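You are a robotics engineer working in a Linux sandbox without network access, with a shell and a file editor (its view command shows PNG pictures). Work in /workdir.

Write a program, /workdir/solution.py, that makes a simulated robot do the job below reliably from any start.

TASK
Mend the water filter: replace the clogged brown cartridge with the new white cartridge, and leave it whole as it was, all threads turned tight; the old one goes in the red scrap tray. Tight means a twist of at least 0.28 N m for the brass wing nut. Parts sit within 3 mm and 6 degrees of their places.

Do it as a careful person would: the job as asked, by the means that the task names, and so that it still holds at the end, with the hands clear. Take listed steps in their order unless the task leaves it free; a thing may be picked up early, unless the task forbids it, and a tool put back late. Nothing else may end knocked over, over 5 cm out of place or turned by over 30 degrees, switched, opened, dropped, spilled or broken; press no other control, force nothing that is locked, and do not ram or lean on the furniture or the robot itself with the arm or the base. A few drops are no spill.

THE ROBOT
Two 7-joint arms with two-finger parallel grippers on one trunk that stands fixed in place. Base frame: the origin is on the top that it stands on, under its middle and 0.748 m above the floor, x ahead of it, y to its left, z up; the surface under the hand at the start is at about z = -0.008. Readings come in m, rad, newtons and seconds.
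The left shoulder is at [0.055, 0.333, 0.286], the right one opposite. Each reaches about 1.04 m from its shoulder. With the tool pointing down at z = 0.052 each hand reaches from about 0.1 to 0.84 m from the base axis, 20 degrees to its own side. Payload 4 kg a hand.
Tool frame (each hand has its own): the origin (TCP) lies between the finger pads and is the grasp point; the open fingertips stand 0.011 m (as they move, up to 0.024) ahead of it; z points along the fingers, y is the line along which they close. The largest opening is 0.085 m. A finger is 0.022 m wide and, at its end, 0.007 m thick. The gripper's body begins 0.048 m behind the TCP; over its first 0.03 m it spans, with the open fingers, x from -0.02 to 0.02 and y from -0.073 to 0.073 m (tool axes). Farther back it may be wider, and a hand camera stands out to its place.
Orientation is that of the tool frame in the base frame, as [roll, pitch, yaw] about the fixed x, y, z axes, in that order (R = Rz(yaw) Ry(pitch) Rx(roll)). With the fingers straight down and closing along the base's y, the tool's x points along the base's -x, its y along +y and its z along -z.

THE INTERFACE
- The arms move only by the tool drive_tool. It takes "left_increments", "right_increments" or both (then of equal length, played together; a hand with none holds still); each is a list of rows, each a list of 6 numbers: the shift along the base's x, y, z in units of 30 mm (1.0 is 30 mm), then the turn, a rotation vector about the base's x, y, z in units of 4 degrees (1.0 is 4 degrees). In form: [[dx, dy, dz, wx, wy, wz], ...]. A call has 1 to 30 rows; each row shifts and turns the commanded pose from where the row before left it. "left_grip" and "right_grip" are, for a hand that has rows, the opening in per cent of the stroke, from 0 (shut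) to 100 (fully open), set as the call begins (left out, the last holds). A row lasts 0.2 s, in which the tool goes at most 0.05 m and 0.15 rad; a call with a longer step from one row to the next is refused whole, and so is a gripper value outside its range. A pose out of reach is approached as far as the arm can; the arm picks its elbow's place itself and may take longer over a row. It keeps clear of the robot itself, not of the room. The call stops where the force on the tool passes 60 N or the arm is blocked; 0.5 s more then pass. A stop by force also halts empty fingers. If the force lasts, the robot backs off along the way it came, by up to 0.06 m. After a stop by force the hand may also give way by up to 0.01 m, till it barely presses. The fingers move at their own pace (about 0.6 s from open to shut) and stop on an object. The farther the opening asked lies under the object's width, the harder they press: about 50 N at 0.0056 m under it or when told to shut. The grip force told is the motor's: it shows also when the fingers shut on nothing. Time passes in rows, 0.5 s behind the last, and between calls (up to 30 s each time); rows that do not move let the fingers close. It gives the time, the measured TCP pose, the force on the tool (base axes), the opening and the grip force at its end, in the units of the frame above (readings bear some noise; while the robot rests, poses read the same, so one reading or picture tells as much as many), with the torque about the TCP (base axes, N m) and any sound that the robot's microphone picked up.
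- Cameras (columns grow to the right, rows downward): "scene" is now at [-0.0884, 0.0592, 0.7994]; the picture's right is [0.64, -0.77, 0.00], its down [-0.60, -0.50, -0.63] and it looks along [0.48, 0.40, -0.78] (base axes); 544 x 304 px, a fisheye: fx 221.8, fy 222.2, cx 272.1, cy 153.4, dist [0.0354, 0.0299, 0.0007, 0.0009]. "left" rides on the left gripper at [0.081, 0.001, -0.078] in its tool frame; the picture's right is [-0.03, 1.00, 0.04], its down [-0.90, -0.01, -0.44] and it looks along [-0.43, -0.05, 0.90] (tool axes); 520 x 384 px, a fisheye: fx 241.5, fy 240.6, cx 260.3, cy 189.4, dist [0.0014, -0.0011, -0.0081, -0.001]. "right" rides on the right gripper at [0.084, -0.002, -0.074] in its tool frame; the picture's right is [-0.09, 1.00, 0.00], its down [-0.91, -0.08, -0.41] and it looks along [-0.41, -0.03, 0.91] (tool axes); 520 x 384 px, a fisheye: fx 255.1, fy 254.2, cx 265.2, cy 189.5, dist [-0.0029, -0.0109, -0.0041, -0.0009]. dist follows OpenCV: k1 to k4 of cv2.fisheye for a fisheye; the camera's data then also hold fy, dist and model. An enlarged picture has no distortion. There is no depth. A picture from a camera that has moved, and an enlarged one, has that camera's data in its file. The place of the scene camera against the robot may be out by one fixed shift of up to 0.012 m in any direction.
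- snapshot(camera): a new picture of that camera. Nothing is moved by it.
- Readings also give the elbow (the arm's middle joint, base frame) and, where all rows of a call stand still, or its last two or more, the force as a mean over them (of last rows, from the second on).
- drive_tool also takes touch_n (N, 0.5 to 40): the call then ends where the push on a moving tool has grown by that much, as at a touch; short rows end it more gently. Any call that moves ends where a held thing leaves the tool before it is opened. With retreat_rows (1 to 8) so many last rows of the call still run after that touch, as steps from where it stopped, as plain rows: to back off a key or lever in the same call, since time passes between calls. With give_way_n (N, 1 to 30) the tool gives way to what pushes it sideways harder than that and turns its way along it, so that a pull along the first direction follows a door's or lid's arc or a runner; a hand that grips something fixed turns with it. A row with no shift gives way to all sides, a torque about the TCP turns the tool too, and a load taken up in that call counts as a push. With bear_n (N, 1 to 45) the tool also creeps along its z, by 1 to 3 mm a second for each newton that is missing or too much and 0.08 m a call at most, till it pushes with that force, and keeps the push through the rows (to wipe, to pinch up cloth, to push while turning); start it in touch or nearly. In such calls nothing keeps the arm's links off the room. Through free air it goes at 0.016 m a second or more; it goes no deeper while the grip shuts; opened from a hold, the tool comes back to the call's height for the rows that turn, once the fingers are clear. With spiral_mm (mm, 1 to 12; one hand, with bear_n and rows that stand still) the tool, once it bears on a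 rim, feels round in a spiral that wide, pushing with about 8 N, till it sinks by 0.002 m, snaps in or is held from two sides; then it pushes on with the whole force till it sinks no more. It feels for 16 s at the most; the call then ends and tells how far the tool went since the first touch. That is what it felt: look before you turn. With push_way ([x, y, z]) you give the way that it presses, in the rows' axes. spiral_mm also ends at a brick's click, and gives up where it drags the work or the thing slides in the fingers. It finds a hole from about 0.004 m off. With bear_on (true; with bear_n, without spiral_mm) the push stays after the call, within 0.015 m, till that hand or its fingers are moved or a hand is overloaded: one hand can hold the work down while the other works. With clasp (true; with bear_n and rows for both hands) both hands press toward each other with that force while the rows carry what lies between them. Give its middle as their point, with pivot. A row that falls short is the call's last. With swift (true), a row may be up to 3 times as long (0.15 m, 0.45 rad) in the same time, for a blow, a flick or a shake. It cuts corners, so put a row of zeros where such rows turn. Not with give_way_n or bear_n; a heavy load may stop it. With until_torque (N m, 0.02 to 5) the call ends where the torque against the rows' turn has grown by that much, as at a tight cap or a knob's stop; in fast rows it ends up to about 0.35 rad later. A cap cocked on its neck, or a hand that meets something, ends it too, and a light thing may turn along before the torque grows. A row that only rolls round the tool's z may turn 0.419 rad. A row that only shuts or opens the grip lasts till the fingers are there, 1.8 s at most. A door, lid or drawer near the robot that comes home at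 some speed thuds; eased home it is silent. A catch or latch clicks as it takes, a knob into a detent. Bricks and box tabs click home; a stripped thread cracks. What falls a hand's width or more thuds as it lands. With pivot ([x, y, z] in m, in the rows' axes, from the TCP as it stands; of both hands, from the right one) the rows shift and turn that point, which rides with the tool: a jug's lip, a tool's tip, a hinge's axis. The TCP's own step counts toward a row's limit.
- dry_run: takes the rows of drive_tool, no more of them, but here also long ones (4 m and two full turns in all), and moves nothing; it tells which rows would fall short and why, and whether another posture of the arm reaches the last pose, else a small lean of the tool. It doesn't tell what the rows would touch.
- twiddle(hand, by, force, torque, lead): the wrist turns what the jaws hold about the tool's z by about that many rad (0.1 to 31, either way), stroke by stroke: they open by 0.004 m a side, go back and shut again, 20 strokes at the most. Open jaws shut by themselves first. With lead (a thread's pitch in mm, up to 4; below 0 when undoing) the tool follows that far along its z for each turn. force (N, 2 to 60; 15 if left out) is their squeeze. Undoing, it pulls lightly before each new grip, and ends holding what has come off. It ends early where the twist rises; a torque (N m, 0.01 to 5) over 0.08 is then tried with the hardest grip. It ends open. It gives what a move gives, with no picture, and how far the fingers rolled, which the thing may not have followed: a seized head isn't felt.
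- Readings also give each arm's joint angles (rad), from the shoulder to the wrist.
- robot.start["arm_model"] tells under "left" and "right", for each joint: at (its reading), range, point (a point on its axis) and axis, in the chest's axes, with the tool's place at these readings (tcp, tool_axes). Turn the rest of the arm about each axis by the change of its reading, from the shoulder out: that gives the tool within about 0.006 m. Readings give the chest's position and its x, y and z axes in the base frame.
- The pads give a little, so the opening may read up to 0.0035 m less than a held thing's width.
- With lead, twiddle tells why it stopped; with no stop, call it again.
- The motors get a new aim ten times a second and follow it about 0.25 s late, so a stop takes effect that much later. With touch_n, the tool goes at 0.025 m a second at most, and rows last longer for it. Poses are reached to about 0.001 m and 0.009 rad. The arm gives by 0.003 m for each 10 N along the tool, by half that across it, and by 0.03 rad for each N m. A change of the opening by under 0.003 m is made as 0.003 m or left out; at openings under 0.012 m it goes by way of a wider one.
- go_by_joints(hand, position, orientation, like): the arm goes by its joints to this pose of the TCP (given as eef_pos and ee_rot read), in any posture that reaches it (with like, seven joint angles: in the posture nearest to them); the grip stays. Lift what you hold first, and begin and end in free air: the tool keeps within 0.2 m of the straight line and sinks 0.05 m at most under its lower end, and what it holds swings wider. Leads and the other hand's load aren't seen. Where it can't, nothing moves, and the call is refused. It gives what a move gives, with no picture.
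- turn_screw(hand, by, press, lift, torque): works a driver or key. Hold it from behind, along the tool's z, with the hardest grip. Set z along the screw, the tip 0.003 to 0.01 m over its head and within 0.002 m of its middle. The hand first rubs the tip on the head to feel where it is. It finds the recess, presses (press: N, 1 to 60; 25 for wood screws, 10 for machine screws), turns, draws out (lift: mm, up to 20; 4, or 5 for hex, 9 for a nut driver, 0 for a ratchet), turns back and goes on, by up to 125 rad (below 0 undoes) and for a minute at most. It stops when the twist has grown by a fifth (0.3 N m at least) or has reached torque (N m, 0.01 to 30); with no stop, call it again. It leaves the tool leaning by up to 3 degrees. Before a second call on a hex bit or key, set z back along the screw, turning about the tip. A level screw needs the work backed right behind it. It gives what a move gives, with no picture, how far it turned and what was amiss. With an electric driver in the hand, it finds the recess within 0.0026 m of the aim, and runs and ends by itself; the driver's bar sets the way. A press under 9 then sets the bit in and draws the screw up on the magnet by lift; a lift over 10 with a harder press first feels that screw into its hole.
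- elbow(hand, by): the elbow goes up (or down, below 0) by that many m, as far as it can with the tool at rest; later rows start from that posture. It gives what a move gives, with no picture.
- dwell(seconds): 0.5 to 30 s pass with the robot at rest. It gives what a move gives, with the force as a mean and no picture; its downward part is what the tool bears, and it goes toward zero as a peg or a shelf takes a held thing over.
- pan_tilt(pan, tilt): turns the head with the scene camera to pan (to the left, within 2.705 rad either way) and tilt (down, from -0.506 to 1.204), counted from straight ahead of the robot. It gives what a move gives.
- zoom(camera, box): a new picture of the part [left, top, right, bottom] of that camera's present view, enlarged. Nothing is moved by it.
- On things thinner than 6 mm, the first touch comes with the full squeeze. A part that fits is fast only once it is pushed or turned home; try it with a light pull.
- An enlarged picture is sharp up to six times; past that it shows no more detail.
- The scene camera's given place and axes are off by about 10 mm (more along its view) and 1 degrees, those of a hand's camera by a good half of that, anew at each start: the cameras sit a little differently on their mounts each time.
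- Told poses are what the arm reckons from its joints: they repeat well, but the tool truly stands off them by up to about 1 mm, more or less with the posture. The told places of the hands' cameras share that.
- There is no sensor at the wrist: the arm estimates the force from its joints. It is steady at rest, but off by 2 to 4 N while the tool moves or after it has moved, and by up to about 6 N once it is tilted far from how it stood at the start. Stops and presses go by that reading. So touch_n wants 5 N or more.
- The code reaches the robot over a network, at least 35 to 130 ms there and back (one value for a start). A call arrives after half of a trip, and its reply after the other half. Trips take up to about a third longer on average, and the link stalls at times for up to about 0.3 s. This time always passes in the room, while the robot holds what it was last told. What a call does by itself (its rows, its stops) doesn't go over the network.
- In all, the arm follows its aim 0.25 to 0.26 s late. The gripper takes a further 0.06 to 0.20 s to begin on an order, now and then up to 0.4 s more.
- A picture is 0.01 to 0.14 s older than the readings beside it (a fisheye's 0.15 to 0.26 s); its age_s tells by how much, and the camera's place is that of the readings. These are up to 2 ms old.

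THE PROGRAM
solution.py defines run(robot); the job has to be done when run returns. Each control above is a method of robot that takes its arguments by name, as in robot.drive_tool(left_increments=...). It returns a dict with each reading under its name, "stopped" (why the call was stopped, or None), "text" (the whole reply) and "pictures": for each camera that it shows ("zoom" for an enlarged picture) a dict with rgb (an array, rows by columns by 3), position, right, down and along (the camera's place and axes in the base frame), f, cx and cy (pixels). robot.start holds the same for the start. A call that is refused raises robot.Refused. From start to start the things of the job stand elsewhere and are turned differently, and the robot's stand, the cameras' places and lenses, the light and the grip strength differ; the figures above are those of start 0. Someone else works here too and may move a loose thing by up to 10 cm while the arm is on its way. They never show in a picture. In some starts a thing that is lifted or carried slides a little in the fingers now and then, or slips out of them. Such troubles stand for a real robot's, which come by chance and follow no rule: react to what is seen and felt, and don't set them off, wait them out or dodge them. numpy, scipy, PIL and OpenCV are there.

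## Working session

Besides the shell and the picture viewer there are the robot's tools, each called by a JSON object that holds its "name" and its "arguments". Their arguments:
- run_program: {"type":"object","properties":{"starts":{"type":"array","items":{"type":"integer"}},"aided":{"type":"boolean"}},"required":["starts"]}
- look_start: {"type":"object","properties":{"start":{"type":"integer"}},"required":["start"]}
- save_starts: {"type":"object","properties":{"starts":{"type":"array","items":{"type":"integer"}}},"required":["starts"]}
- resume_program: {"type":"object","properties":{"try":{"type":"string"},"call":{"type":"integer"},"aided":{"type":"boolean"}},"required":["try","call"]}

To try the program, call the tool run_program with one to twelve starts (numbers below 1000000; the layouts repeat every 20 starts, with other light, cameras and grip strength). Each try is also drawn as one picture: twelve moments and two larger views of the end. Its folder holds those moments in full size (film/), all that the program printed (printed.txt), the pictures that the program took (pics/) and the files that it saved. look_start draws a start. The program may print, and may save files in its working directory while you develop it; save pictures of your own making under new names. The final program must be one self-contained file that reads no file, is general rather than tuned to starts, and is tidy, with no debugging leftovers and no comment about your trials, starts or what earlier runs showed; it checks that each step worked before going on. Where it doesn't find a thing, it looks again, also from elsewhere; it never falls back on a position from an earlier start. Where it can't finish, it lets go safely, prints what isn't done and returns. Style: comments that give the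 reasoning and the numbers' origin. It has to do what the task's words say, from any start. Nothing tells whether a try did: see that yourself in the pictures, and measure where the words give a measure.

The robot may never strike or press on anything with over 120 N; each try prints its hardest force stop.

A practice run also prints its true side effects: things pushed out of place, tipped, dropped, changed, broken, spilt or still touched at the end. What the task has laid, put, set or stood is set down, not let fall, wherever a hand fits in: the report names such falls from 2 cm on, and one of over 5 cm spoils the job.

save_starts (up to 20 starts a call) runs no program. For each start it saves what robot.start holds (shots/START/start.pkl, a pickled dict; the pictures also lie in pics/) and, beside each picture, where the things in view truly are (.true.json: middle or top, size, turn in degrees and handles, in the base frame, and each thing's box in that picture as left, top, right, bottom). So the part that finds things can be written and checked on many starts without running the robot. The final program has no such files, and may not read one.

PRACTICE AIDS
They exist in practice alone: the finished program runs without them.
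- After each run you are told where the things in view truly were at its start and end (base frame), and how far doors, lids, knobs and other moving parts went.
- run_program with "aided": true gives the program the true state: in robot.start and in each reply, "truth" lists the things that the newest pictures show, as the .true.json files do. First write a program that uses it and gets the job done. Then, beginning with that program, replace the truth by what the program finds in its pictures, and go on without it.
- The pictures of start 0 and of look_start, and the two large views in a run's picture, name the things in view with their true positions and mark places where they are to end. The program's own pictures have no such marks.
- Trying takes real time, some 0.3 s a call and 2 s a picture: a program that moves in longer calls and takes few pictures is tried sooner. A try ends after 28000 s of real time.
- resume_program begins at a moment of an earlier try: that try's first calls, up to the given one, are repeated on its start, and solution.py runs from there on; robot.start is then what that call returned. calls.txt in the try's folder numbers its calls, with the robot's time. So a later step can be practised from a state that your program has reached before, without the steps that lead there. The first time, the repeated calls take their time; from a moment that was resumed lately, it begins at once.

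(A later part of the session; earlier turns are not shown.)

```bash
cd /workdir && sed -n 420,1040p solution.py | cut -c1-200 | head -c 29000
```

```text
NUT = Shape([(8.5, 0, 11)], [(8.5, 11), (4.3, 11), (8.5, 0), (4.3, 0)],
            wing=[(8.5, 0), (18.6, 12), (18.7, 21), (14, 21.5), (7.4, 11.5)])
KNOB_TOP = Shape([(17, -18, 0)], [(17, 0)])
KNOB_WITH_HUB = Shape([(17, -18, 0), (8.5, 0, 11.5)], [(17, 0), (8.5, 11.5), (4.3, 11.5)])


# ---------------------------------------------------------------- the table seen from above

AHEAD = np.array([0.28, 0.0, 0.0])  # a place on the table that both arms reach


class Plan:
    """A picture laid flat on a level plane, in cells of 4 mm."""
    CELL = 0.004

    def __init__(self, view, middle, span):
        steps = np.arange(-span, span, self.CELL)
        self.places = middle + np.dstack([*np.meshgrid(steps, steps), np.zeros((len(steps),) * 2)])
        self.shown = view.shows(self.places)
        self.rgb = cv2.medianBlur(sample(view.rgb, view.project(self.places)), 3)
        # Ratios of the channels, as logarithms, don't change with the brightness.
        self.tint = -np.diff(np.log(self.rgb + 8), axis=2)

    def blue(self):
        return self.shown & (self.tint.sum(axis=2) < -0.3)

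    def red(self):
        """The tray is over 1.8 times as red as green, and wood under 1.6; brass and brown lack blue too."""
        return self.shown & (self.tint[..., 0] > 0.6) & (self.tint[..., 1] < 0.8 * self.tint[..., 0])

    def bare(self):
        """Cells with the table's tint, which is that of most cells just ahead of the robot."""
        wood = np.median(self.tint[self.shown & (apart(self.places, AHEAD) < 0.25)], axis=0)
        off = self.tint - wood
        # Where red is overexposed, a lack of it tells nothing.
        off[..., 0] = np.where(self.rgb[..., 0] > 248, np.maximum(off[..., 0], 0), off[..., 0])
        bare = self.shown & (np.linalg.norm(off, axis=2) < 0.4 * np.linalg.norm(wood))
        return cv2.medianBlur(bare.astype(np.uint8), 7) > 0


def filter_sightings(view):
    """Where the filter may stand, the likeliest first: a blue knob 17 cm up, over a blue base,
    with bare table round it. The leaflet's pictures of it fail the last test."""
    def share(mask, blur):
        return cv2.GaussianBlur(mask.astype(np.float32), (0, 0), blur / Plan.CELL)

    low, high = (Plan(view, at(AHEAD, height), 0.6) for height in (0.0, 0.165))
    score = share(high.blue(), 0.012) * share(low.blue(), 0.03) * share(low.bare(), 0.06)
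    peaks = np.argwhere((score >= cv2.dilate(score, np.ones((25, 25)))) & (score > 1e-4))
    return [low.places[k] for k in sorted(map(tuple, peaks), key=lambda k: -score[k])[:3]]


def tray_outline(view, middle, span):
    """The corners of the tray's rim, which stands 30 mm high and measures 12 to 18 cm a side, or None."""
    plan = Plan(view, middle + 0.025 * UP, span)
    red = cv2.morphologyEx(plan.red().astype(np.uint8), cv2.MORPH_CLOSE, np.ones((5, 5)))
    blobs = cv2.findContours(red, cv2.RETR_EXTERNAL, cv2.CHAIN_APPROX_SIMPLE)[0]
    for blob in sorted(map(cv2.convexHull, blobs), key=cv2.contourArea, reverse=True):
        box = cv2.minAreaRect(blob)
        if 0.095 < min(box[1]) * Plan.CELL and max(box[1]) * Plan.CELL < 0.23:
            return plan.places[0, 0] + np.c_[cv2.boxPoints(box) * Plan.CELL, np.zeros(4)]
    return None


# ---------------------------------------------------------------- an arm

UPPER_ARM, FOREARM, HAND = 0.4208, 0.3143, 0.3095  # between the joints of the robot's arm model
REACH = 0.727  # from the shoulder to the wrist, with the elbow still bent by 0.3 rad
LEEWAY = 0.12  # a hand at the end of its reach has to come in by this much to get over the leaflet
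STROKE = 0.085
ROW_SHIFT, ROW_TURN = 0.03, math.radians(4)  # the units of drive_tool
LEANS = -0.65, 1.25  # with the fingertips at the table, the camera or the wrist then passes it by 1 cm

# Balls round the open fingers, the palm, the wrist and the camera: x, y, z, radius in the tool frame.
HAND_BALLS = np.array(
    [(0, side * y, z, radius) for side in (1, -1)
     for y, z, radius in ((0.045, 0.005, 0.013), (0.052, -0.025, 0.02), (0.05, -0.065, 0.026))]
    + [(0, 0, -back, 0.044) for back in (0.115, 0.17, 0.22, 0.27, 0.31)] + [(0.082, 0, -0.09, 0.032)])


def pointing(yaw, lean=0.0):
    """Fingers down and the camera's side toward `yaw`; a lean swings the fingertips that way."""
    return turn(yaw * UP) @ np.diag([1.0, -1.0, -1.0]) @ turn([0, lean, 0])


def lean_of(vertical):
    """The lean at which this direction of the tool's frame points up."""
    return math.atan2(vertical[0], -vertical[2])


def squared(held):
    """A part's pose in the tool's frame once the pads have pushed it to their middle and square to them."""
    axis = held.R[:, 2]
    held = Pose(np.zeros(3), turn(np.cross(axis, axis * [1, 0, 1]))).carry(held)
    return held._replace(p=held.p * [1, 0, 1])


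class Arm:
    """One arm with its gripper and camera. `aim` follows the pose that the robot was last told."""

    def __init__(self, robot, side):
        self.robot, self.side, self.reading = robot, side, robot.start
        model = robot.start["arm_model"][side]
        self.shoulder = robot.start["chest position"] + at(model["point"][0], model["point"][1][2])
        self.sense = np.sign(model["axis"][0][2])  # the arms' rolling joints count opposite ways
        self.aim = self.tool
        self.lens = robot.start["pictures"][side]
        self.tool_from_told_camera = camera_of(self.lens).relate(self.tool)
        self.mount = self.tool.relate(camera_of(self.lens))
        self.calibrated = self.resting = False

    def read(self, name):
        return np.array(self.reading[f"{self.side}_{name}"])

    @property
    def tool(self):
        return Pose(self.read("eef_pos"), Rotation.from_euler("xyz", self.read("ee_rot")).as_matrix())

    @property
    def width(self):
        return float(self.read("gripper_width"))

    def posture(self, pose):
        """Joint angles that reach the pose with the elbow straight up, or None.

        The bounds keep the elbow and the wrist about 0.15 rad from the ends of their ranges,
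        also where a low wrist passes the shoulder on its way up."""
        wrist = pose.to_base([0, 0, -HAND]) - self.shoulder
        reach, out = np.linalg.norm(wrist), math.hypot(*wrist[:2])
        if reach > REACH or math.hypot(out, max(wrist[2], 0)) < 0.27 or out < 0.15:
            return None
        elbow = math.acos((reach ** 2 - UPPER_ARM ** 2 - FOREARM ** 2) / (2 * UPPER_ARM * FOREARM))
        lift = math.atan2(out, wrist[2]) - math.atan2(FOREARM * math.sin(elbow), UPPER_ARM + FOREARM * math.cos(elbow))
        rest = (turn(bearing(wrist) * UP) @ turn([0, lift + elbow, 0])).T @ pose.R * [-1, -1, 1]
        roll = wrap(bearing(rest[:, 2]), math.pi)
        rest = turn(-roll * UP) @ rest
        bend, spin = math.atan2(rest[0, 2], rest[2, 2]), math.atan2(rest[1, 0], rest[1, 1])
        if abs(bend) > 1.9 or abs(spin) > 2.8:
            return None
        return [self.sense * bearing(wrist), lift, 0.0, elbow, -self.sense * roll, bend, -self.sense * spin]

    def all_round(self, point, lean):
        """Poses with the TCP at a point, turned about the vertical through the wrist's whole range."""
        return [Pose(point, pointing(bearing(point - self.shoulder) + twist, lean))
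                for twist in np.linspace(-2.4, 2.4, 25)]

    def balls(self, pose):
        """The room that the hand and the forearm take up at a pose: middles and radii."""
        swivel, lift = self.posture(pose)[:2]
        elbow = self.shoulder + UPPER_ARM * (math.sin(lift) * heading(self.sense * swivel) + math.cos(lift) * UP)
        forearm = np.linspace(elbow, pose.to_base([0, 0, -HAND]), 3, endpoint=False)
        return np.vstack([pose.to_base(HAND_BALLS[:, :3]), forearm]), np.r_[HAND_BALLS[:, 3], [0.05] * 3]

    def raised(self, pose, height, leeway=0.0):
        """The pose lifted toward this height as far as the arm reaches,
        if it may give way by `leeway` toward the shoulder or away from it."""
        outward = heading(bearing(pose.to_base([0, 0, -HAND]) - self.shoulder))
        asides = sorted(np.arange(-leeway, leeway + 0.005, 0.01), key=abs)
        lifted = (pose.shifted(lift * UP + aside * outward)
                  for lift in np.arange(height - pose.p[2], 0, -0.004) for aside in asides)
        return next((high for high in lifted if self.posture(high)), pose)

    def flips(self, pose, height):
        """Whether the forearm would have to roll over between a pose and that pose raised."""
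        return abs(self.posture(self.raised(pose, height))[4] - self.posture(pose)[4]) > math.pi / 2

    def rise(self, height):
        """Straight up as far as that goes, and the rest of the way aslant."""
        high = self.raised(self.aim, height)
        if high.p[2] > self.aim.p[2] + 0.002:
            with suppress(Shortfall):
                self.move(high)
        high = self.raised(self.aim, height, LEEWAY)
        if high.p[2] > self.aim.p[2] + 0.01:
            self.go_by_joints(high)

    def twist(self, pose):
        """How far a pose turns the hand about the vertical from the middle of its range."""
        return wrap(pose.yaw - bearing(pose.p - self.shoulder))

    def placed(self, joints):
        """The tool's pose at these joint angles."""
        place, axes = self.shoulder, np.eye(3)
        rolls = self.sense * np.array(joints[0::2]) * [1, -1, -1, -1]
        for roll, bend, length in zip(rolls, joints[1::2], (UPPER_ARM, FOREARM, HAND)):
            axes = axes @ turn(roll * UP) @ turn([0, bend, 0])
            place = place + length * axes[:, 2]
        return Pose(place, axes @ turn(rolls[3] * UP) * [-1, -1, 1])

    def way_to(self, pose):
        """The poses that the tool passes when all joints go evenly to their posture for this one."""
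        return [self.placed(joints) for joints in np.linspace(self.read("joint angles"), self.posture(pose), 31)]

    def swing(self, pose, splits=2):
        """A long move, by the joints: that also undoes the drift of the elbow in straight moves.
        Tells whether the robot had a way there.

        A move that would sag by over 1 cm, or is refused, is halved at a pose that is high enough."""
        way = self.way_to(pose)
        level = min(way[0].p[2], pose.p[2])
        halfway = self.raised(way[len(way) // 2], level)
        if not (splits and self.posture(halfway)):
            return self.go_by_joints(pose)
        if min(passed.p[2] for passed in way) > level - 0.01 and self.go_by_joints(pose):
            return True
        return self.swing(halfway, splits - 1) and self.swing(pose, splits - 1)

    def go_by_joints(self, pose):
        try:
            self.reading = self.robot.go_by_joints(
                hand=self.side, position=pose.p.tolist(), like=[float(angle) for angle in self.posture(pose)],
                orientation=Rotation.from_matrix(pose.R).as_euler("xyz").tolist())
        except self.robot.Refused:
            return False
        self.aim, self.resting = pose, False
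        if self.reading["stopped"]:
            self.aim = self.tool
            raise Mishap(self.reading["stopped"])
        return True

    def drive(self, shift=(0, 0, 0), rotation=(0, 0, 0), rows=1, **options):
        """A straight move in so many equal rows. Tells whether a touch or twist, as asked for, ended it."""
        shift, rotation = np.divide(shift, rows), np.divide(rotation, rows)
        row = np.r_[shift / ROW_SHIFT, rotation / ROW_TURN].tolist()
        self.resting = False
        for count in [30] * (rows // 30) + [rows % 30] * (rows % 30 > 0):
            self.reading = self.robot.drive_tool(**{f"{self.side}_increments": [row] * count}, **options)
            stopped = self.reading["stopped"]
            if not stopped:
                self.aim = Pose(self.aim.p + count * shift, turn(count * rotation) @ self.aim.R)
                if "out of reach" in self.reading["text"] and np.linalg.norm(self.aim.p - self.tool.p) > 0.005:
                    self.aim = self.tool
                    raise Shortfall(f"the {self.side} arm fell short")
            elif "force on the tool changed" in self.reading["text"]:
                self.aim = self.aim.shifted(shift * ((self.tool.p - self.aim.p) @ shift) / (shift @ shift))
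                return True
            else:
                self.aim = self.tool
                if "torque grew" in self.reading["text"]:
                    return True
                raise Mishap(stopped)
        return False

    def move(self, pose, pace=0.02, **options):
        """Straight to a pose, `pace` m a row at the most."""
        shift, rotation = pose.p - self.aim.p, turn_between(self.aim.R, pose.R)
        rows = math.ceil(max(np.linalg.norm(shift) / pace, np.linalg.norm(rotation) / 0.13, 1))
        return self.drive(shift, rotation, rows, **options)

    def spin(self, angle, rise=0.0, pace=0.4, **options):
        """Roll the upright tool about the vertical, `pace` rad a row at the most."""
        return self.drive(rise * UP, angle * UP, math.ceil(max(abs(angle) / pace, 1)), **options)

    def lower(self, height, force=10, pace=0.005):
        """Feel down to a height. Tells whether something stood in the way.

        The force is only an estimate, so a touch counts when it comes twice at one height."""
        touched = math.inf
        while self.aim.p[2] > height + 0.0002:
            if not self.move(self.aim._replace(p=at(self.aim.p, height)), pace, touch_n=force):
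                break
            if self.tool.p[2] > touched - 0.0007:
                return True
            touched = self.tool.p[2]
        return False

    def feel_round(self):
        """Bear down lightly and spiral by 4 mm for a hole. The robot ends that with a stop however it goes."""
        with suppress(Mishap):
            self.drive(rows=5, bear_n=12, spiral_mm=4, push_way=[0, 0, -1])
        self.aim = self.tool

    def grip(self, width):
        self.drive(**{f"{self.side}_grip": 100 * min(width / STROKE, 1.0)})

    def look(self, point, radius):
        """A view round a point. Pictures are up to 0.26 s old, so the arm first comes to rest."""
        if not self.resting:
            self.drive()
            self.resting = True
        view = enlarge(self.robot, self.side, self.lens, self.tool.carry(self.mount).to_own(point), radius)
        view.tool, view.width = view.camera.carry(self.tool_from_told_camera), self.width
        view.camera = view.tool.carry(self.mount)
        return view

    def look_at_hand(self, point, radius, tool):
        """The same for what rides with the hand, as if the tool stood at the given pose."""
        view = self.look(point, radius)
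        view.tool, view.camera = tool, tool.carry(self.mount)
        return view

    def calibrate(self):
        """Find how the camera truly sits from where it sees the finger pads, at two openings.

        Its told place may be 10 mm off; this leaves about 0.3 mm across and 0.6 mm along the tool."""
        views = []
        for width, radius in ((0.05, 0.05), (STROKE, 0.07)):
            self.grip(width)
            views.append(self.look_at_hand(self.tool.p, radius, Pose(np.zeros(3), pointing(0))))
        first = views[0]
        pads = Pads(first.width)
        guesses = [candidates(pads, first.tool.shifted(lift * UP), first, 0.03, 1)[0]
                   for lift in np.linspace(-0.018, 0.018, 7)]
        seen, _ = max((fit(pads, guess, [first], slack(0.01, 0.01)) for guess in guesses), key=lambda f: f[1])
        seen, share = fit(pads, seen, views, slack(0.01, 0.01, 0.008, 0.012), (6, 4, 2.5, 1.5, 1, 0.7, 0.7))
        self.calibrated = share > 0.7
        if self.calibrated:
            self.mount = seen.relate(first.camera)


# ---------------------------------------------------------------- what stands where

FILTER, TABLE, TRAY, IN_HAND, ASTRAY = "on the filter", "on the table", "in the tray", "in the hand", "astray"
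ROD_TOP = 0.193  # above the table, at size 1
WALL_TOP = 0.28  # the leaflet's ridge at its highest; all unknown things are taken to be as high
LOW = 0.045  # the tray's rim and the filter's pipes are lower, and only the fingers get down to them
SURE = 0.6  # share of a part's edges that must be found in a wide view; on other things they reach about 0.5
LIKELY = 0.5  # the same where the part is expected, or has to agree with two views


def orientations(attitudes, step):
    """For pairs of a tilt and a turn about the own axis: orientations tilted to all sides, `step` rad apart."""
    return [turn(yaw * UP) @ turn([tilt, 0, 0]) @ turn(spin * UP) for tilt, spin in attitudes
            for yaw in np.arange(0, 2 * math.pi, step / max(math.sin(tilt), 0.001))]


class Part:
    """A loose part. Lengths are given in mm at size 1, heights from its foot.

    grip: the width where it is held; floor: what the fingertips must stay above;
    seat: its foot above the table when fitted; entry: where the rod's tip has to find its hole;
    waist, girth: height and width of the place to hold it by when it has fallen over;
    leans: the hand's leans that suit it, the best first;
    falls: the ways it can lie, as tilt and turn about its own axis, in degrees;
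    rocks_back: a tilt at which its middle is still well inside the edge that it then stands on."""

    def __init__(self, name, shape, place, leans, falls, rocks_back, **lengths):
        self.name, self.shape, self.place, self.pose = name, shape, place, None
        self.leans, self.falls, self.rocks_back, self.lengths = leans, falls, rocks_back, lengths

    def size(self, name):
        """One of its lengths, in m and at its true size."""
        return self.lengths[name] / 1000 * self.pose.scale

    def middle(self, pose=None):
        return (pose or self.pose).to_base(self.lengths["height"] / 2000 * UP)

    @property
    def top(self):
        return self.pose.p[2] + self.shape.extent(self.pose, UP)

    def bottom(self, pose=None):
        return (pose or self.pose).p[2] - self.shape.extent(pose or self.pose, -UP)

    @property
    def radius(self):
        """Round its middle, seen from above."""
        return math.hypot(self.size("radius"), self.size("height") / 2 * math.sin(self.pose.tilt))

    @property
    def diagonal(self):
        return math.hypot(self.size("height"), 2 * self.size("radius"))

    @property
    def fallen(self):
        return self.pose.tilt > 0.5

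    @property
    def grip_height(self):
        """The TCP's height over the foot when it is held upright, with the fingertips 2 mm clear."""
        return self.size("floor") + 0.002 + fingertip(self.size("grip"))

    def resting(self, place, orientation):
        """Its pose when it rests that way with its middle over a place."""
        pose = self.pose._replace(p=np.zeros(3), R=orientation)
        return pose.shifted(place + at(-self.middle(pose), -self.bottom(pose)))

    def stand(self):
        """Take it as having come to stand flat where it is."""
        self.pose = self.resting(at(self.middle(), self.bottom()), turn(self.pose.yaw * UP))

    def readings(self):
        """The poses that look like its own, the most upright first: a cartridge's ends are alike."""
        turned_over = Pose(2 * self.middle() - self.pose.p, self.pose.R * [1, -1, -1], self.pose.scale)
        return sorted([self.pose] + [turned_over] * (self.shape is CARTRIDGE), key=lambda pose: pose.tilt)

    def ways_to_rest(self):
        """Upright, and lying turned all round in steps that move its ends by 6 mm: a fit finds its way from 3 mm."""
        return orientations(np.radians([(0, 0), *self.falls]), 0.012 / self.diagonal)

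    def standing_lean(self, axis):
        """The lean at which a hand leaves it standing if its axis lies this way in the tool's frame, or None."""
        lean = float(np.clip(lean_of(axis), *LEANS))
        return lean if pointing(0, lean)[2] @ axis > math.cos(self.rocks_back) else None


def best(findings):
    """Of pairs of a pose and the share of its edges that were found."""
    return max(findings, key=lambda finding: finding[1], default=(None, 0.0))


def ranked(findings, least=0.0):
    """The poses of such pairs that reach a share, the best first."""
    return [pose for pose, share in sorted(findings, key=lambda finding: -finding[1]) if share > least]


def recognise(shape, guess, view, span, freedom=slack(0.005, 0.002), count=5):
    """Fits of a shape at the likeliest places near the guess, each with the share of its edges found."""
    # A standing nut is found by its hub, and its wings are then tried all round.
    by_hub = shape is NUT and guess.tilt < 0.5
    turnable = slack(0, yaw=0.15 * (shape is NUT or math.sin(guess.tilt) > 0.5))
    findings = []
    for pose in candidates(HUB if by_hub else shape, guess, view, span, count):
        if by_hub:
            pose, _ = fit(HUB, pose, [view], freedom, (3, 2))
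            pose, _ = best(fit(NUT, pose._replace(R=pose.R @ turn(yaw * UP)), [view], turnable, (3,))
                           for yaw in np.radians(range(-90, 90, 10)))
        findings.append(fit(shape, pose, [view], freedom + turnable, (4, 2.5, 1.5, 1.5)))
    return findings


def tumbled(part, middle, views):
    """The poses, any way up and near a point, in which the part best matches the views.

    All poses are first scored on a grid, in pictures so coarse that the steps of that grid don't matter."""
    span = part.diagonal / 5
    steps = np.linspace(-span, span, 17)
    shifts = np.stack(np.meshgrid(steps, steps, steps), axis=-1).reshape(len(steps), -1, 3)
    coarse = [view.reduced(middle, span / 16) for view in views]
    angles = range(0, 181, 10)
    attitudes = [(0, angle) for angle in angles] + part.falls if part.shape is NUT else [(angle, 0) for angle in angles]
    scored = []
    for orientation in orientations(np.radians(attitudes), math.radians(10)):
        pose = part.pose._replace(R=orientation)
        pose = pose.shifted(middle - part.middle(pose))
        score = sum(likeness(part.shape, pose, view, shifts) for view in coarse)
        scored.append((pose.shifted(shifts.reshape(-1, 3)[score.argmax()]), score.max()))
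    for pose in ranked(scored)[:16]:
        for pictures in (coarse, views):
            pose, _ = fit(part.shape, pose, pictures, slack(0.01, 0.01, 0.15, 0.15))
        yield pose


def agreement(shape, pose, views):
    """The share of the edges found in the poorer view. Views from afar disagree by a
    millimetre or two, so each may shift the shape by that much."""
    return min(fit(shape, pose, [view], slack(0.001, 0.001, 0.03, 0.03))[1] for view in views)


def is_brown(pose, view):
    """Whether a cartridge's side is: for its green it then has 1.3 times the table's red, else 1.1 at the most."""
    side = 0.026 * heading(bearing(pose.to_own(view.eye)))
    pleat = sample(view.rgb, view.project(pose.to_base([np.linspace(at(side, 0.02), at(side, 0.07), 9)])))
    red, green, _ = np.median(pleat, axis=(0, 1)) / np.median(view.rgb + 1, axis=(0, 1))
    return red > 1.18 * green


class Scene:
    """What is known of the parts, the filter's base, the tray and the room between them."""

    def __init__(self, shoulders):
        # The rod stands 56 mm out of a cartridge and the palm is 48 mm behind the TCP,
        # so a hand has to lean for a good hold on one.
        cartridge = dict(leans=(0.6, 0.8), falls=[(90, 0)], rocks_back=0.2,
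                         height=92, radius=27, grip=54, floor=55, seat=45, entry=0, waist=65, girth=54)
        self.old = Part("old cartridge", CARTRIDGE, FILTER, **cartridge)
        self.new = Part("new cartridge", CARTRIDGE, TABLE, **cartridge)
        self.cap = Part("cap", CAP, FILTER, leans=(0, 0.35), falls=[(130, 0), (180, 0)], rocks_back=1.26,
                        height=24, radius=22, grip=24, floor=12, seat=129, entry=0, waist=10, girth=44)
        self.dome = Part("dome", DOME, FILTER, leans=(0, 0.3), falls=[(90, 0)], rocks_back=0.2,
                         height=135, radius=41, grip=34, floor=117, seat=45, entry=113, waist=132, girth=34)
        self.nut = Part("wing nut", NUT, FILTER, leans=(0,), falls=[(90, 20), (90, -20), (123, 0)], rocks_back=0.5,
                        height=22, radius=19, grip=16.5, floor=0, seat=180, entry=0, waist=16, girth=37)
        self.parts = [self.nut, self.dome, self.cap, self.old, self.new]
        self.shoulders = shoulders
        self.base = None  # the filter's axis at the table's height, with its size factor
        self.tray = None  # corners of its rim
        self.bare = self.walls = None  # places on the table that are free; borders of what else stands there

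    @property
    def table(self):
        return self.base.p[2]

    @property
    def rod_top(self):
        return self.table + ROD_TOP * self.base.scale

    @property
    def tray_floor(self):
        """The middle of it; the tray is 4 mm thick."""
        return at(self.tray.mean(axis=0), self.table + 0.004)

    def seat(self, part):
        return self.base._replace(p=self.base.to_base(part.lengths["seat"] / 1000 * UP))

    def in_tray(self, part):
        """Whether all of the part is inside the tray's rim."""
        to_sides = (self.tray + np.roll(self.tray, 1, axis=0)) / 2 - self.tray.mean(axis=0)
        return all((part.pose.p - self.tray_floor) @ way + part.shape.extent(part.pose, way) < way @ way
                   for way in to_sides)

    def map_table(self, view):
        """From the head's view: whatever is neither table nor a known thing counts as a wall."""
        plan = Plan(view, AHEAD, 0.75)
        bare = plan.bare()
        self.bare = plan.places[::4, ::4][bare[::4, ::4]]
        # Place, radius and top of the filter's plate and stack, the mast's foot, the arms, the tray and the cartridge.
        # Each covers the cells that it hides from the head.
        known = [(self.base.p, 0.11, 0.04), (self.base.p, 0.07, 0.2), (np.zeros(3), 0.1, 0.0)]
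        known += [(shoulder, 0.1, 0.4) for shoulder in self.shoulders]
        if self.tray is not None:
            known.append((self.tray_floor, 0.125, 0.0))
        if self.new.pose:
            known.append((self.new.pose.p, 0.05, 0.1))
        for place, radius, top in known:
            for height in np.linspace(0, top, 8):
                bare |= apart(plan.places + (view.eye - plan.places) * height / view.eye[2], place) < radius
        other = cv2.morphologyEx((~bare).astype(np.uint8), cv2.MORPH_OPEN, np.ones((9, 9)))
        border = np.vstack([c[::4, 0] for c in cv2.findContours(other, cv2.RETR_LIST, cv2.CHAIN_APPROX_NONE)[0]])
        self.walls = plan.places[border[:, 1], border[:, 0]]

    def posts(self, arm, skip=None):
        """All that this arm must keep clear of, as upright cylinders: x, y, radius, top.

        `skip` is the part that it goes for, or FILTER for all that is on the rod."""
        # The filter's plate with its pipes, its bowl, the head's mast, the arm's own base and the other arm.
        posts = [(self.base.p, 0.085, 0.04), (self.base.p, 0.05, 0.06), ((-0.01, 0.0), 0.06, 1.0)]
        posts += [(place, 0.05, 0.35) if place is arm.shoulder else (place, 0.065, 1.0) for place in self.shoulders]
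        posts += [(place, 0.005, WALL_TOP) for place in self.walls]
        if skip != FILTER:
            posts.append((self.base.p, 0.005, self.rod_top))
        posts += [(part.middle(), part.radius, part.top) for part in self.parts
                  if part.pose and part is not skip and part.place not in (IN_HAND, ASTRAY, skip)]
        if self.tray is not None:
            posts += [(a + share * (b - a), 0.02, 0.035) for a, b in zip(self.tray, np.roll(self.tray, 1, axis=0))
                      for share in (0, 0.25, 0.5, 0.75)]
        return np.array([(*place[:2], radius, top) for place, radius, top in posts])

    def room(self, places, arm, skip=None):
        """How far places on the table are from everything else; low things may come 4 cm nearer."""
        posts = self.posts(arm, skip)
        room = (apart(places[..., None, :], posts) - posts[:, 2] + 0.04 * (posts[:, 3] < LOW)).min(axis=-1)
        return room * (apart(places, self.tray_floor) > 0.12)

    def parking_spots(self, arm, room):
        """Bare places near the filter, in easy reach, with so much room all round.
        Each comes with the length by which it falls short of that.

        From 37 to 55 cm off its shoulder a hand can turn and lean most freely."""
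        awkward = np.maximum(np.abs(apart(self.bare, arm.shoulder) - 0.46) - 0.09, 0)
        awkward += self.bare[:, 0] < 0.15  # there the arm would meet the head's mast
        flaws = np.maximum(room - self.room(self.bare, arm), 0) + awkward + 0.1 * apart(self.bare, self.base.p)
        for _ in range(16):
            spot = self.bare[np.argmin(flaws)]
            yield at(spot, self.table), flaws.min()
            flaws[apart(self.bare, spot) < 0.06] = 2.0

    def lookouts(self, first):
        """Places to look at in a search: the given
```

```bash
cd /workdir && cat src/p5_job.py | head -330
```

```text
# ---------------------------------------------------------------- the job

PITCH = 0.00125  # of the M8 rod
THREAD_START = 0.005  # under the rod's tip, which is plain
TIGHT = 0.6  # N m: the 0.28 asked for, and twice the 0.15 that a reading may be off
# The hub grips best 22.5 degrees off the wings. With the hand that far ahead in
# the way that it turns, the wings bear on the fingers as soon as the hub slips.
LEAD = math.pi / 8
PLAY = 0.034  # the open fingers stand this much wider than the part, out of the camera's way
TRIES = 12  # for each step

# A pose that an arm could take up, with a cost that tells how much speaks against it.
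Stance = namedtuple("Stance", "cost arm pose")
# The part in the hand, its pose in the tool frame and the width between the fingers.
Hold = namedtuple("Hold", "part pose width")


def cheapest(stances):
    return min((stance.cost for stance in stances), default=100)


def strain(low, high):
    """A cost for the postures at the foot and the top of a lift, which grows toward the ends of the joints' ranges."""
    *_, elbow, roll, bend, spin = low
    return (2 * max(0.9 - high[3], 0) + 10 * max(elbow - 2.3, 0) + 0.5 * abs(roll) + 2 * max(0.5 - bend, 0)
            + 0.3 * abs(spin) + 10 * max(abs(spin) - 2.5, 0))


def resemblance(arm, pose, stances):
    """A cost for each of these stances that holds the same hand at the same place, pointing or turned the same way."""
    return sum(3 * np.count_nonzero((pose.R * other.pose.R).sum(axis=0)[1:] > [0.9, 0.97]) for other in stances
               if other.arm is arm and np.linalg.norm(pose.p - other.pose.p) < 0.04)


class Job:
    """The repair, done with one arm at a time."""

    def __init__(self, robot):
        self.robot = robot
        self.arms = [Arm(robot, side) for side in ("left", "right")]
        self.arm = None  # the one at work; the other waits, raised
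        self.hold = None
        self.tried = []  # the stances for grasps and close looks that have led to nothing in this step
        self.facing = bearing(sum(arm.tool.p for arm in self.arms))  # the hands start over the work
        self.scene = scene = Scene([arm.shoulder for arm in self.arms])
        self.steps = [(scene.nut, TABLE), (scene.dome, TABLE), (scene.cap, TABLE), (scene.old, TRAY),
                      (scene.new, FILTER), (scene.cap, FILTER), (scene.dome, FILTER), (scene.nut, FILTER)]

    # ------------------------------------------------------------ getting about

    def rate(self, arm, poses, extra=0.0, skip=None, up_to=0.0):
        """Stances for those of the poses that the arm reaches, also straight up to a height."""
        posts, stances = self.scene.posts(arm, skip), []
        for pose in poses:
            low, high = arm.posture(pose), arm.posture(pose._replace(p=at(pose.p, max(up_to, pose.p[2]))))
            if not (low and high) or arm.flips(pose, self.height_over(WALL_TOP)):
                continue
            middles, radii = arm.balls(pose)
            gaps = (np.hypot(np.maximum(apart(middles[:, None], posts) - posts[:, 2], 0),
                             np.maximum(middles[:, 2:] - posts[:, 3], 0)) - radii[:, None]).min(axis=0)
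            squeeze = max(0.008 - gaps[posts[:, 3] > LOW].min(), 0)
            # First of all, tall things are to be missed by 8 mm. Next come room, up to 35 mm, and fingers
            # that stand level, and last a wrist and an elbow near the middle of their ranges.
            cost = 1000 * squeeze + 150 * max(0.035 - gaps.min(), 0) + 20 * abs(pose.R[2, 1]) + strain(low, high)
            if self.hold:  # a long turn of the wrist tips the load on the way
                cost += 0.4 * abs(low[6] - arm.read("joint angles")[6])
            stances.append(Stance(cost + extra + resemblance(arm, pose, self.tried), arm, pose))
        return stances

    def stances_at(self, arm, part, place, poses, extra=0.0):
        """The same for taking or leaving a part: on the filter, the hand has to lift it over the rod."""
        clear = self.scene.rod_top + 0.012 if place == FILTER else self.scene.table + 0.06
        return self.rate(arm, poses, extra, FILTER if place == FILTER else part, clear + part.grip_height)

    def height_over(self, top):
        """The TCP's height at which the fingers, or what they hold, pass 3 cm over something."""
        return top + 0.03 + (self.hold.part.grip_height if self.hold else 0.045)

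    def travel(self, stances):
        """Up, and over everything to a place above the best stance that the robot finds a way to.
        Returns that stance, or None."""
        scene, refused = self.scene, []
        while stances and len(refused) < 10:
            stance = min(stances, key=lambda s: s.cost + resemblance(s.arm, s.pose, refused))
            arm = self.use(stance.arm)
            over_wall = any(apart(scene.walls, pose.p).min() < 0.05 for pose in arm.way_to(stance.pose))
            height = self.height_over(WALL_TOP if over_wall else scene.rod_top)
            arm.rise(height)
            if arm.swing(arm.raised(stance.pose, height, LEEWAY)):
                if apart(arm.aim.p, stance.pose.p) > 0.001:
                    arm.move(arm.raised(stance.pose, height))
                if not (arm.calibrated or self.hold):
                    arm.calibrate()
                return stance
            refused.append(stance)
        return None

    def raise_arm(self, arm):
        """Upright over its base, out of the way of the other arm and of the head's view."""
        if not arm.swing(Pose(arm.shoulder + 0.4 * heading(self.facing) + 0.5 * UP, pointing(self.facing, 0.85))):
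            raise Mishap(f"the {arm.side} arm finds no way up")

    def use(self, arm):
        """Hand the work over to an arm, or to none; the one that had it goes up."""
        if self.arm and arm is not self.arm:
            self.arm.rise(self.height_over(self.scene.rod_top))
            self.raise_arm(self.arm)
        self.arm = arm
        return arm

    # ------------------------------------------------------------ looking

    def hovering_stances(self, place):
        """For bringing a hand camera over a place, 28 cm up.

        The hand stays short of the place, by more if it leans or is full, so as not to hide it."""
        stances = []
        for arm in [self.arm] if self.hold else self.arms:
            for lean in [max(self.leaving_lean(), 0)] if self.hold else [0, 0.5]:
                short = (0.09 if self.hold else 0.04) + 0.13 * lean
                poses = [pose.shifted(-short * heading(pose.yaw))
                         for pose in arm.all_round(at(place, self.scene.table + 0.28), lean)]
                stances += self.rate(arm, poses, 4 * (arm is not self.arm) + 4 * lean)
        return stances

    def hover(self, place):
        """Tells whether a camera gets there."""
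        return self.travel(self.hovering_stances(place)) is not None

    def overlook(self, place):
        return self.arm.look(at(place, self.scene.table + 0.03), 0.17)

    def search(self, place):
        """Wide views of a place and then of the table round it, each with the place that it shows."""
        for lookout in self.scene.lookouts(place):
            if self.hover(lookout):
                yield self.overlook(lookout), lookout

    def survey(self):
        """Find the filter, the tray and the new cartridge: roughly with the head, then with a hand."""
        scene, lens = self.scene, self.robot.start["pictures"]["scene"]
        for arm in sorted(self.arms, key=lambda arm: -arm.tool.p[2]):
            self.raise_arm(arm)
        for pan, tilt in ((0, 1.0), (0.6, 0.9), (-0.6, 0.9)):
            self.use(None)
            self.robot.pan_tilt(pan=self.facing + pan, tilt=tilt)
            self.robot.dwell(seconds=0.5)
            wide = enlarge(self.robot, "scene", lens, UP, 1.0)
            sightings = [(place, enlarge(self.robot, "scene", lens, wide.camera.to_own(place), 0.36))
                         for place in filter_sightings(wide)]
            for place, near in sightings:
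                scene.base, scene.tray = Pose(place), tray_outline(wide, place, 0.5)
                pose, share = best(recognise(CARTRIDGE, scene.base, near, 0.36, slack(0.01, size=0.05)))
                scene.new.pose = pose if share > 0.75 else None  # from this far, other things fit better too
                scene.map_table(wide)
                if self.measure_filter():
                    if scene.tray is None:
                        self.find_tray()
                    if scene.new.place == ASTRAY:
                        self.hunt(scene.new)
                    scene.map_table(wide)
                    return
        raise Impasse("the filter is nowhere to be seen")

    def measure_filter(self):
        """With a hand camera from three sides: the filter's axis, height and size, and how the nut sits.
        Tells whether it is there."""
        scene = self.scene
        if not self.hover(scene.base.p):
            return False
        # A smaller filter is also a lower one; that settles how far off it is in a single view.
        arm, guesses = self.arm, [Pose(at(scene.base.p, 0.18 * size - 0.006), scale=size)
                                  for size in np.linspace(0.88, 1.12, 7)]
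        view = arm.look(guesses[3].p, 0.07)
        knob, share = best(finding for guess in guesses for finding in
                           recognise(KNOB_WITH_HUB, guess, view, 0.06, slack(0.005, 0.002, size=0.02)))
        above = Pose(knob.p + 0.075 * UP, pointing(bearing(knob.p - arm.shoulder)))
        if share < 0.45 or not arm.posture(above) or not arm.swing(above):
            return False
        views = []
        for angle in (1.4, -2.8, 1.4):
            arm.spin(angle)
            views.append(arm.look(knob.p, 0.045))
        guesses = [Pose(view.eye + stretch * (knob.p - view.eye), scale=stretch * knob.scale)
                   for stretch in np.linspace(0.92, 1.08, 9)]
        knob, _ = best(fit(KNOB_WITH_HUB, guess, views, slack(0.01, 0.01, size=0.05), (20, 12, 8, 5, 3, 2))
                       for guess in guesses)
        knob, _ = fit(KNOB_TOP, knob, views, slack(0.01, 0.01, size=0.05))  # the nut may sit short of tight
        nut, _ = best(recognise(NUT, knob.shifted(0.001 * UP), views[-1], 0.003))
        nut, share = fit(NUT, nut, views, slack(0.002, 0.002, yaw=0.1))
        if share < 0.45:
            return False
        scene.nut.pose = nut
        scene.base = knob.shifted(-scene.nut.size("seat") * UP)
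        for part in (scene.dome, scene.cap, scene.old):
            part.pose = scene.seat(part)
        scene.new.place = TABLE if scene.new.pose else ASTRAY
        scene.new.pose = scene.base._replace(p=at((scene.new.pose or scene.base).p, scene.table))
        return True

    def find_tray(self):
        """With a hand camera, beginning where it was last seen."""
        scene = self.scene
        for view, place in self.search(scene.base.p if scene.tray is None else scene.tray_floor):
            tray = tray_outline(view, place, 0.25)
            if tray is not None:
                scene.tray = tray
                return
        raise Impasse("the tray is nowhere to be seen")

    def find(self, part):
        """Look for a part that is neither in the hand nor known to be on the filter."""
        if part.place == TABLE and self.hover(part.middle()):
            view = self.overlook(part.middle())
            self.scene.update(view, part)
            if self.scene.spot(part, view):
                return
        self.hunt(part)

    def hunt(self, part):
        """Look for a part that has gone astray: on the rod if it was last near it, then all over the table.
        The table is searched twice, as a part may still be rolling the first time."""
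        scene, last, part.place = self.scene, part.middle(), ASTRAY
        if apart(last, scene.base.p) < 0.04 and self.inspect(part, scene.seat(part)):
            return
        for view, place in chain(self.search(last), self.search(scene.base.p)):
            scene.update(view)
            for pose in islice(scene.sightings(part, view, place, part.ways_to_rest(), LIKELY), 3):
                if self.inspect(part, pose):
                    return
        raise Impasse(f"the {part.name} is nowhere to be seen")

    def look_twice(self, point, radius):
        """Two views of a point: from 18 cm apart, with it near their middle and nothing in front of it."""
        views, posts = [], self.scene.posts(self.arms[0])

        def flaw(camera):
            line = np.linspace(point, camera.p, 12)[:, None]
            hidden = ((apart(line, posts) < posts[:, 2] + 0.02) & (line[..., 2] < posts[:, 3])).any(axis=1)
            return (2 * hidden.sum() + 20 * apart(camera.to_own(point), (0, 0))
                    + 100 * sum(max(0.18 - apart(camera.p, view.eye), 0) for view in views))

        for _ in range(2):
            stances = chain(*(self.hovering_stances(point + 0.09 * heading(angle)) for angle in range(6)))
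            stance = self.travel([s._replace(cost=s.cost + flaw(s.pose.carry(s.arm.mount))) for s in stances])
            if stance:
                self.tried.append(stance)
                views.append(self.arm.look(point, radius))
        return views

    def inspect(self, part, guess):
        """Measure a part that may rest any way and on anything near a guess. Tells whether it is there."""
        scene, views = self.scene, self.look_twice(part.middle(guess), part.size("height") / 2 + 0.04)
        pose = views and scene.locate(part, guess, views)
        if not pose:
            return False
        if part.shape is CARTRIDGE and any(is_brown(pose, view) for view in views) != (part is scene.old):
            return False
        part.pose = pose
        part.pose = part.readings()[0]
        if part.pose.tilt < 0.1:
            part.stand()
        part.place = FILTER if scene.on_rod(part, part.pose) else TABLE
        return True

    def sight(self, part):
        """Measure a part closely from where the hand is."""
        view = self.arm.look(at(part.middle(), part.top), part.radius + 0.025)
        freedom = slack(0.005, 0.003, 0.05 * (part.pose.tilt > 0.001))
        pose, share = best(recognise(part.shape, part.pose, view, 0.015, freedom))
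        if share < LIKELY:
            raise Mishap(f"the {part.name} is not where it should be")
        part.pose = pose

    def check_hold(self):
        """Measure how the part sits in the hand: between flat pads it can slide, and swivel about the tool's y."""
        arm, (part, held, _) = self.arm, self.hold
        part.pose = arm.tool.carry(held)
        view = arm.look_at_hand(at(part.middle(), part.top), part.radius + 0.025, Pose(np.zeros(3)))
        freedom = np.array([0.003, 0.0005, 0.003, 0, 0.1, 0.3 * (part is self.scene.nut)])
        pads = Pose(0.015 * UP)
        guesses = [Pose(pads.p - sag * held.R[:, 2], turn([0, swivel, 0])).carry(pads.relate(held))
                   for swivel in np.linspace(-0.4, 0.4, 11) for sag in (0, 0.004, 0.008)]
        pose, share = best(fit(part.shape, guess, [view], freedom, (12, 8, 5, 3, 2, 1.5)) for guess in guesses)
        if share > LIKELY:
            self.hold = self.hold._replace(pose=pose)
        return share > LIKELY

    # ------------------------------------------------------------ taking

    def grasp(self, part, stances, rescue=False):
        """Come down over the part, correct the stance by a close look, close the fingers on it and lift it.

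        After that look, 7 mm on each side is play enough, and lets the fingers in beside other things."""
        stance = self.travel(stances)
        if stance is None:
            raise Mishap(f"no hand gets to the {part.name}")
        self.tried.append(stance)
        arm, before, width = self.arm, part.pose, part.size("girth" if rescue else "grip")
        arm.grip(width + PLAY)
        if arm.lower(part.top + 0.035):
            raise Mishap(f"something is in the way to the {part.name}")
        self.sight(part)
        pose = Pose(part.pose.to_base(before.to_own(stance.pose.p)),
                    turn(turn_between(before.R, part.pose.R) * UP) @ stance.pose.R)
        arm.move(pose._replace(p=at(pose.p, arm.aim.p[2])))
        arm.grip(width + 0.014)
        if arm.lower(pose.p[2] + 0.012 * rescue):
            raise Mishap(f"something is in the way to the {part.name}")
        # A thin part that lies needs the fingertips right down, so they feel for the table.
        if rescue and arm.lower(pose.p[2], 6, 0.002):
            arm.move(arm.aim.shifted(0.0015 * UP))
        self.close_on(part, width, rescue)
        self.tried.clear()
        held = max((arm.aim.relate(reading) for reading in part.readings()), key=lambda pose: pose.tilt)
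        self.hold = Hold(part, squared(held), arm.width)
        if part is self.scene.nut and part.place == FILTER:
            self.unscrew()
        part.place = IN_HAND
        arm.move(arm.aim.shifted(0.03 * UP), 0.005)

    def close_on(self, part, width, rescue=False):
        """The pads give by up to 3.5 mm; in a rescue, the part may also turn its narrow side to them."""
        self.arm.grip(0)
        if not (0.002 if rescue else width - 0.0035) < self.arm.width < width + 0.003:
            raise Mishap(f"the fingers did not close on the {part.name} as they should")

    def standing_stances(self, part, goal):
        """For picking up a standing part with an arm and a lean that suit both its place and its goal.
```

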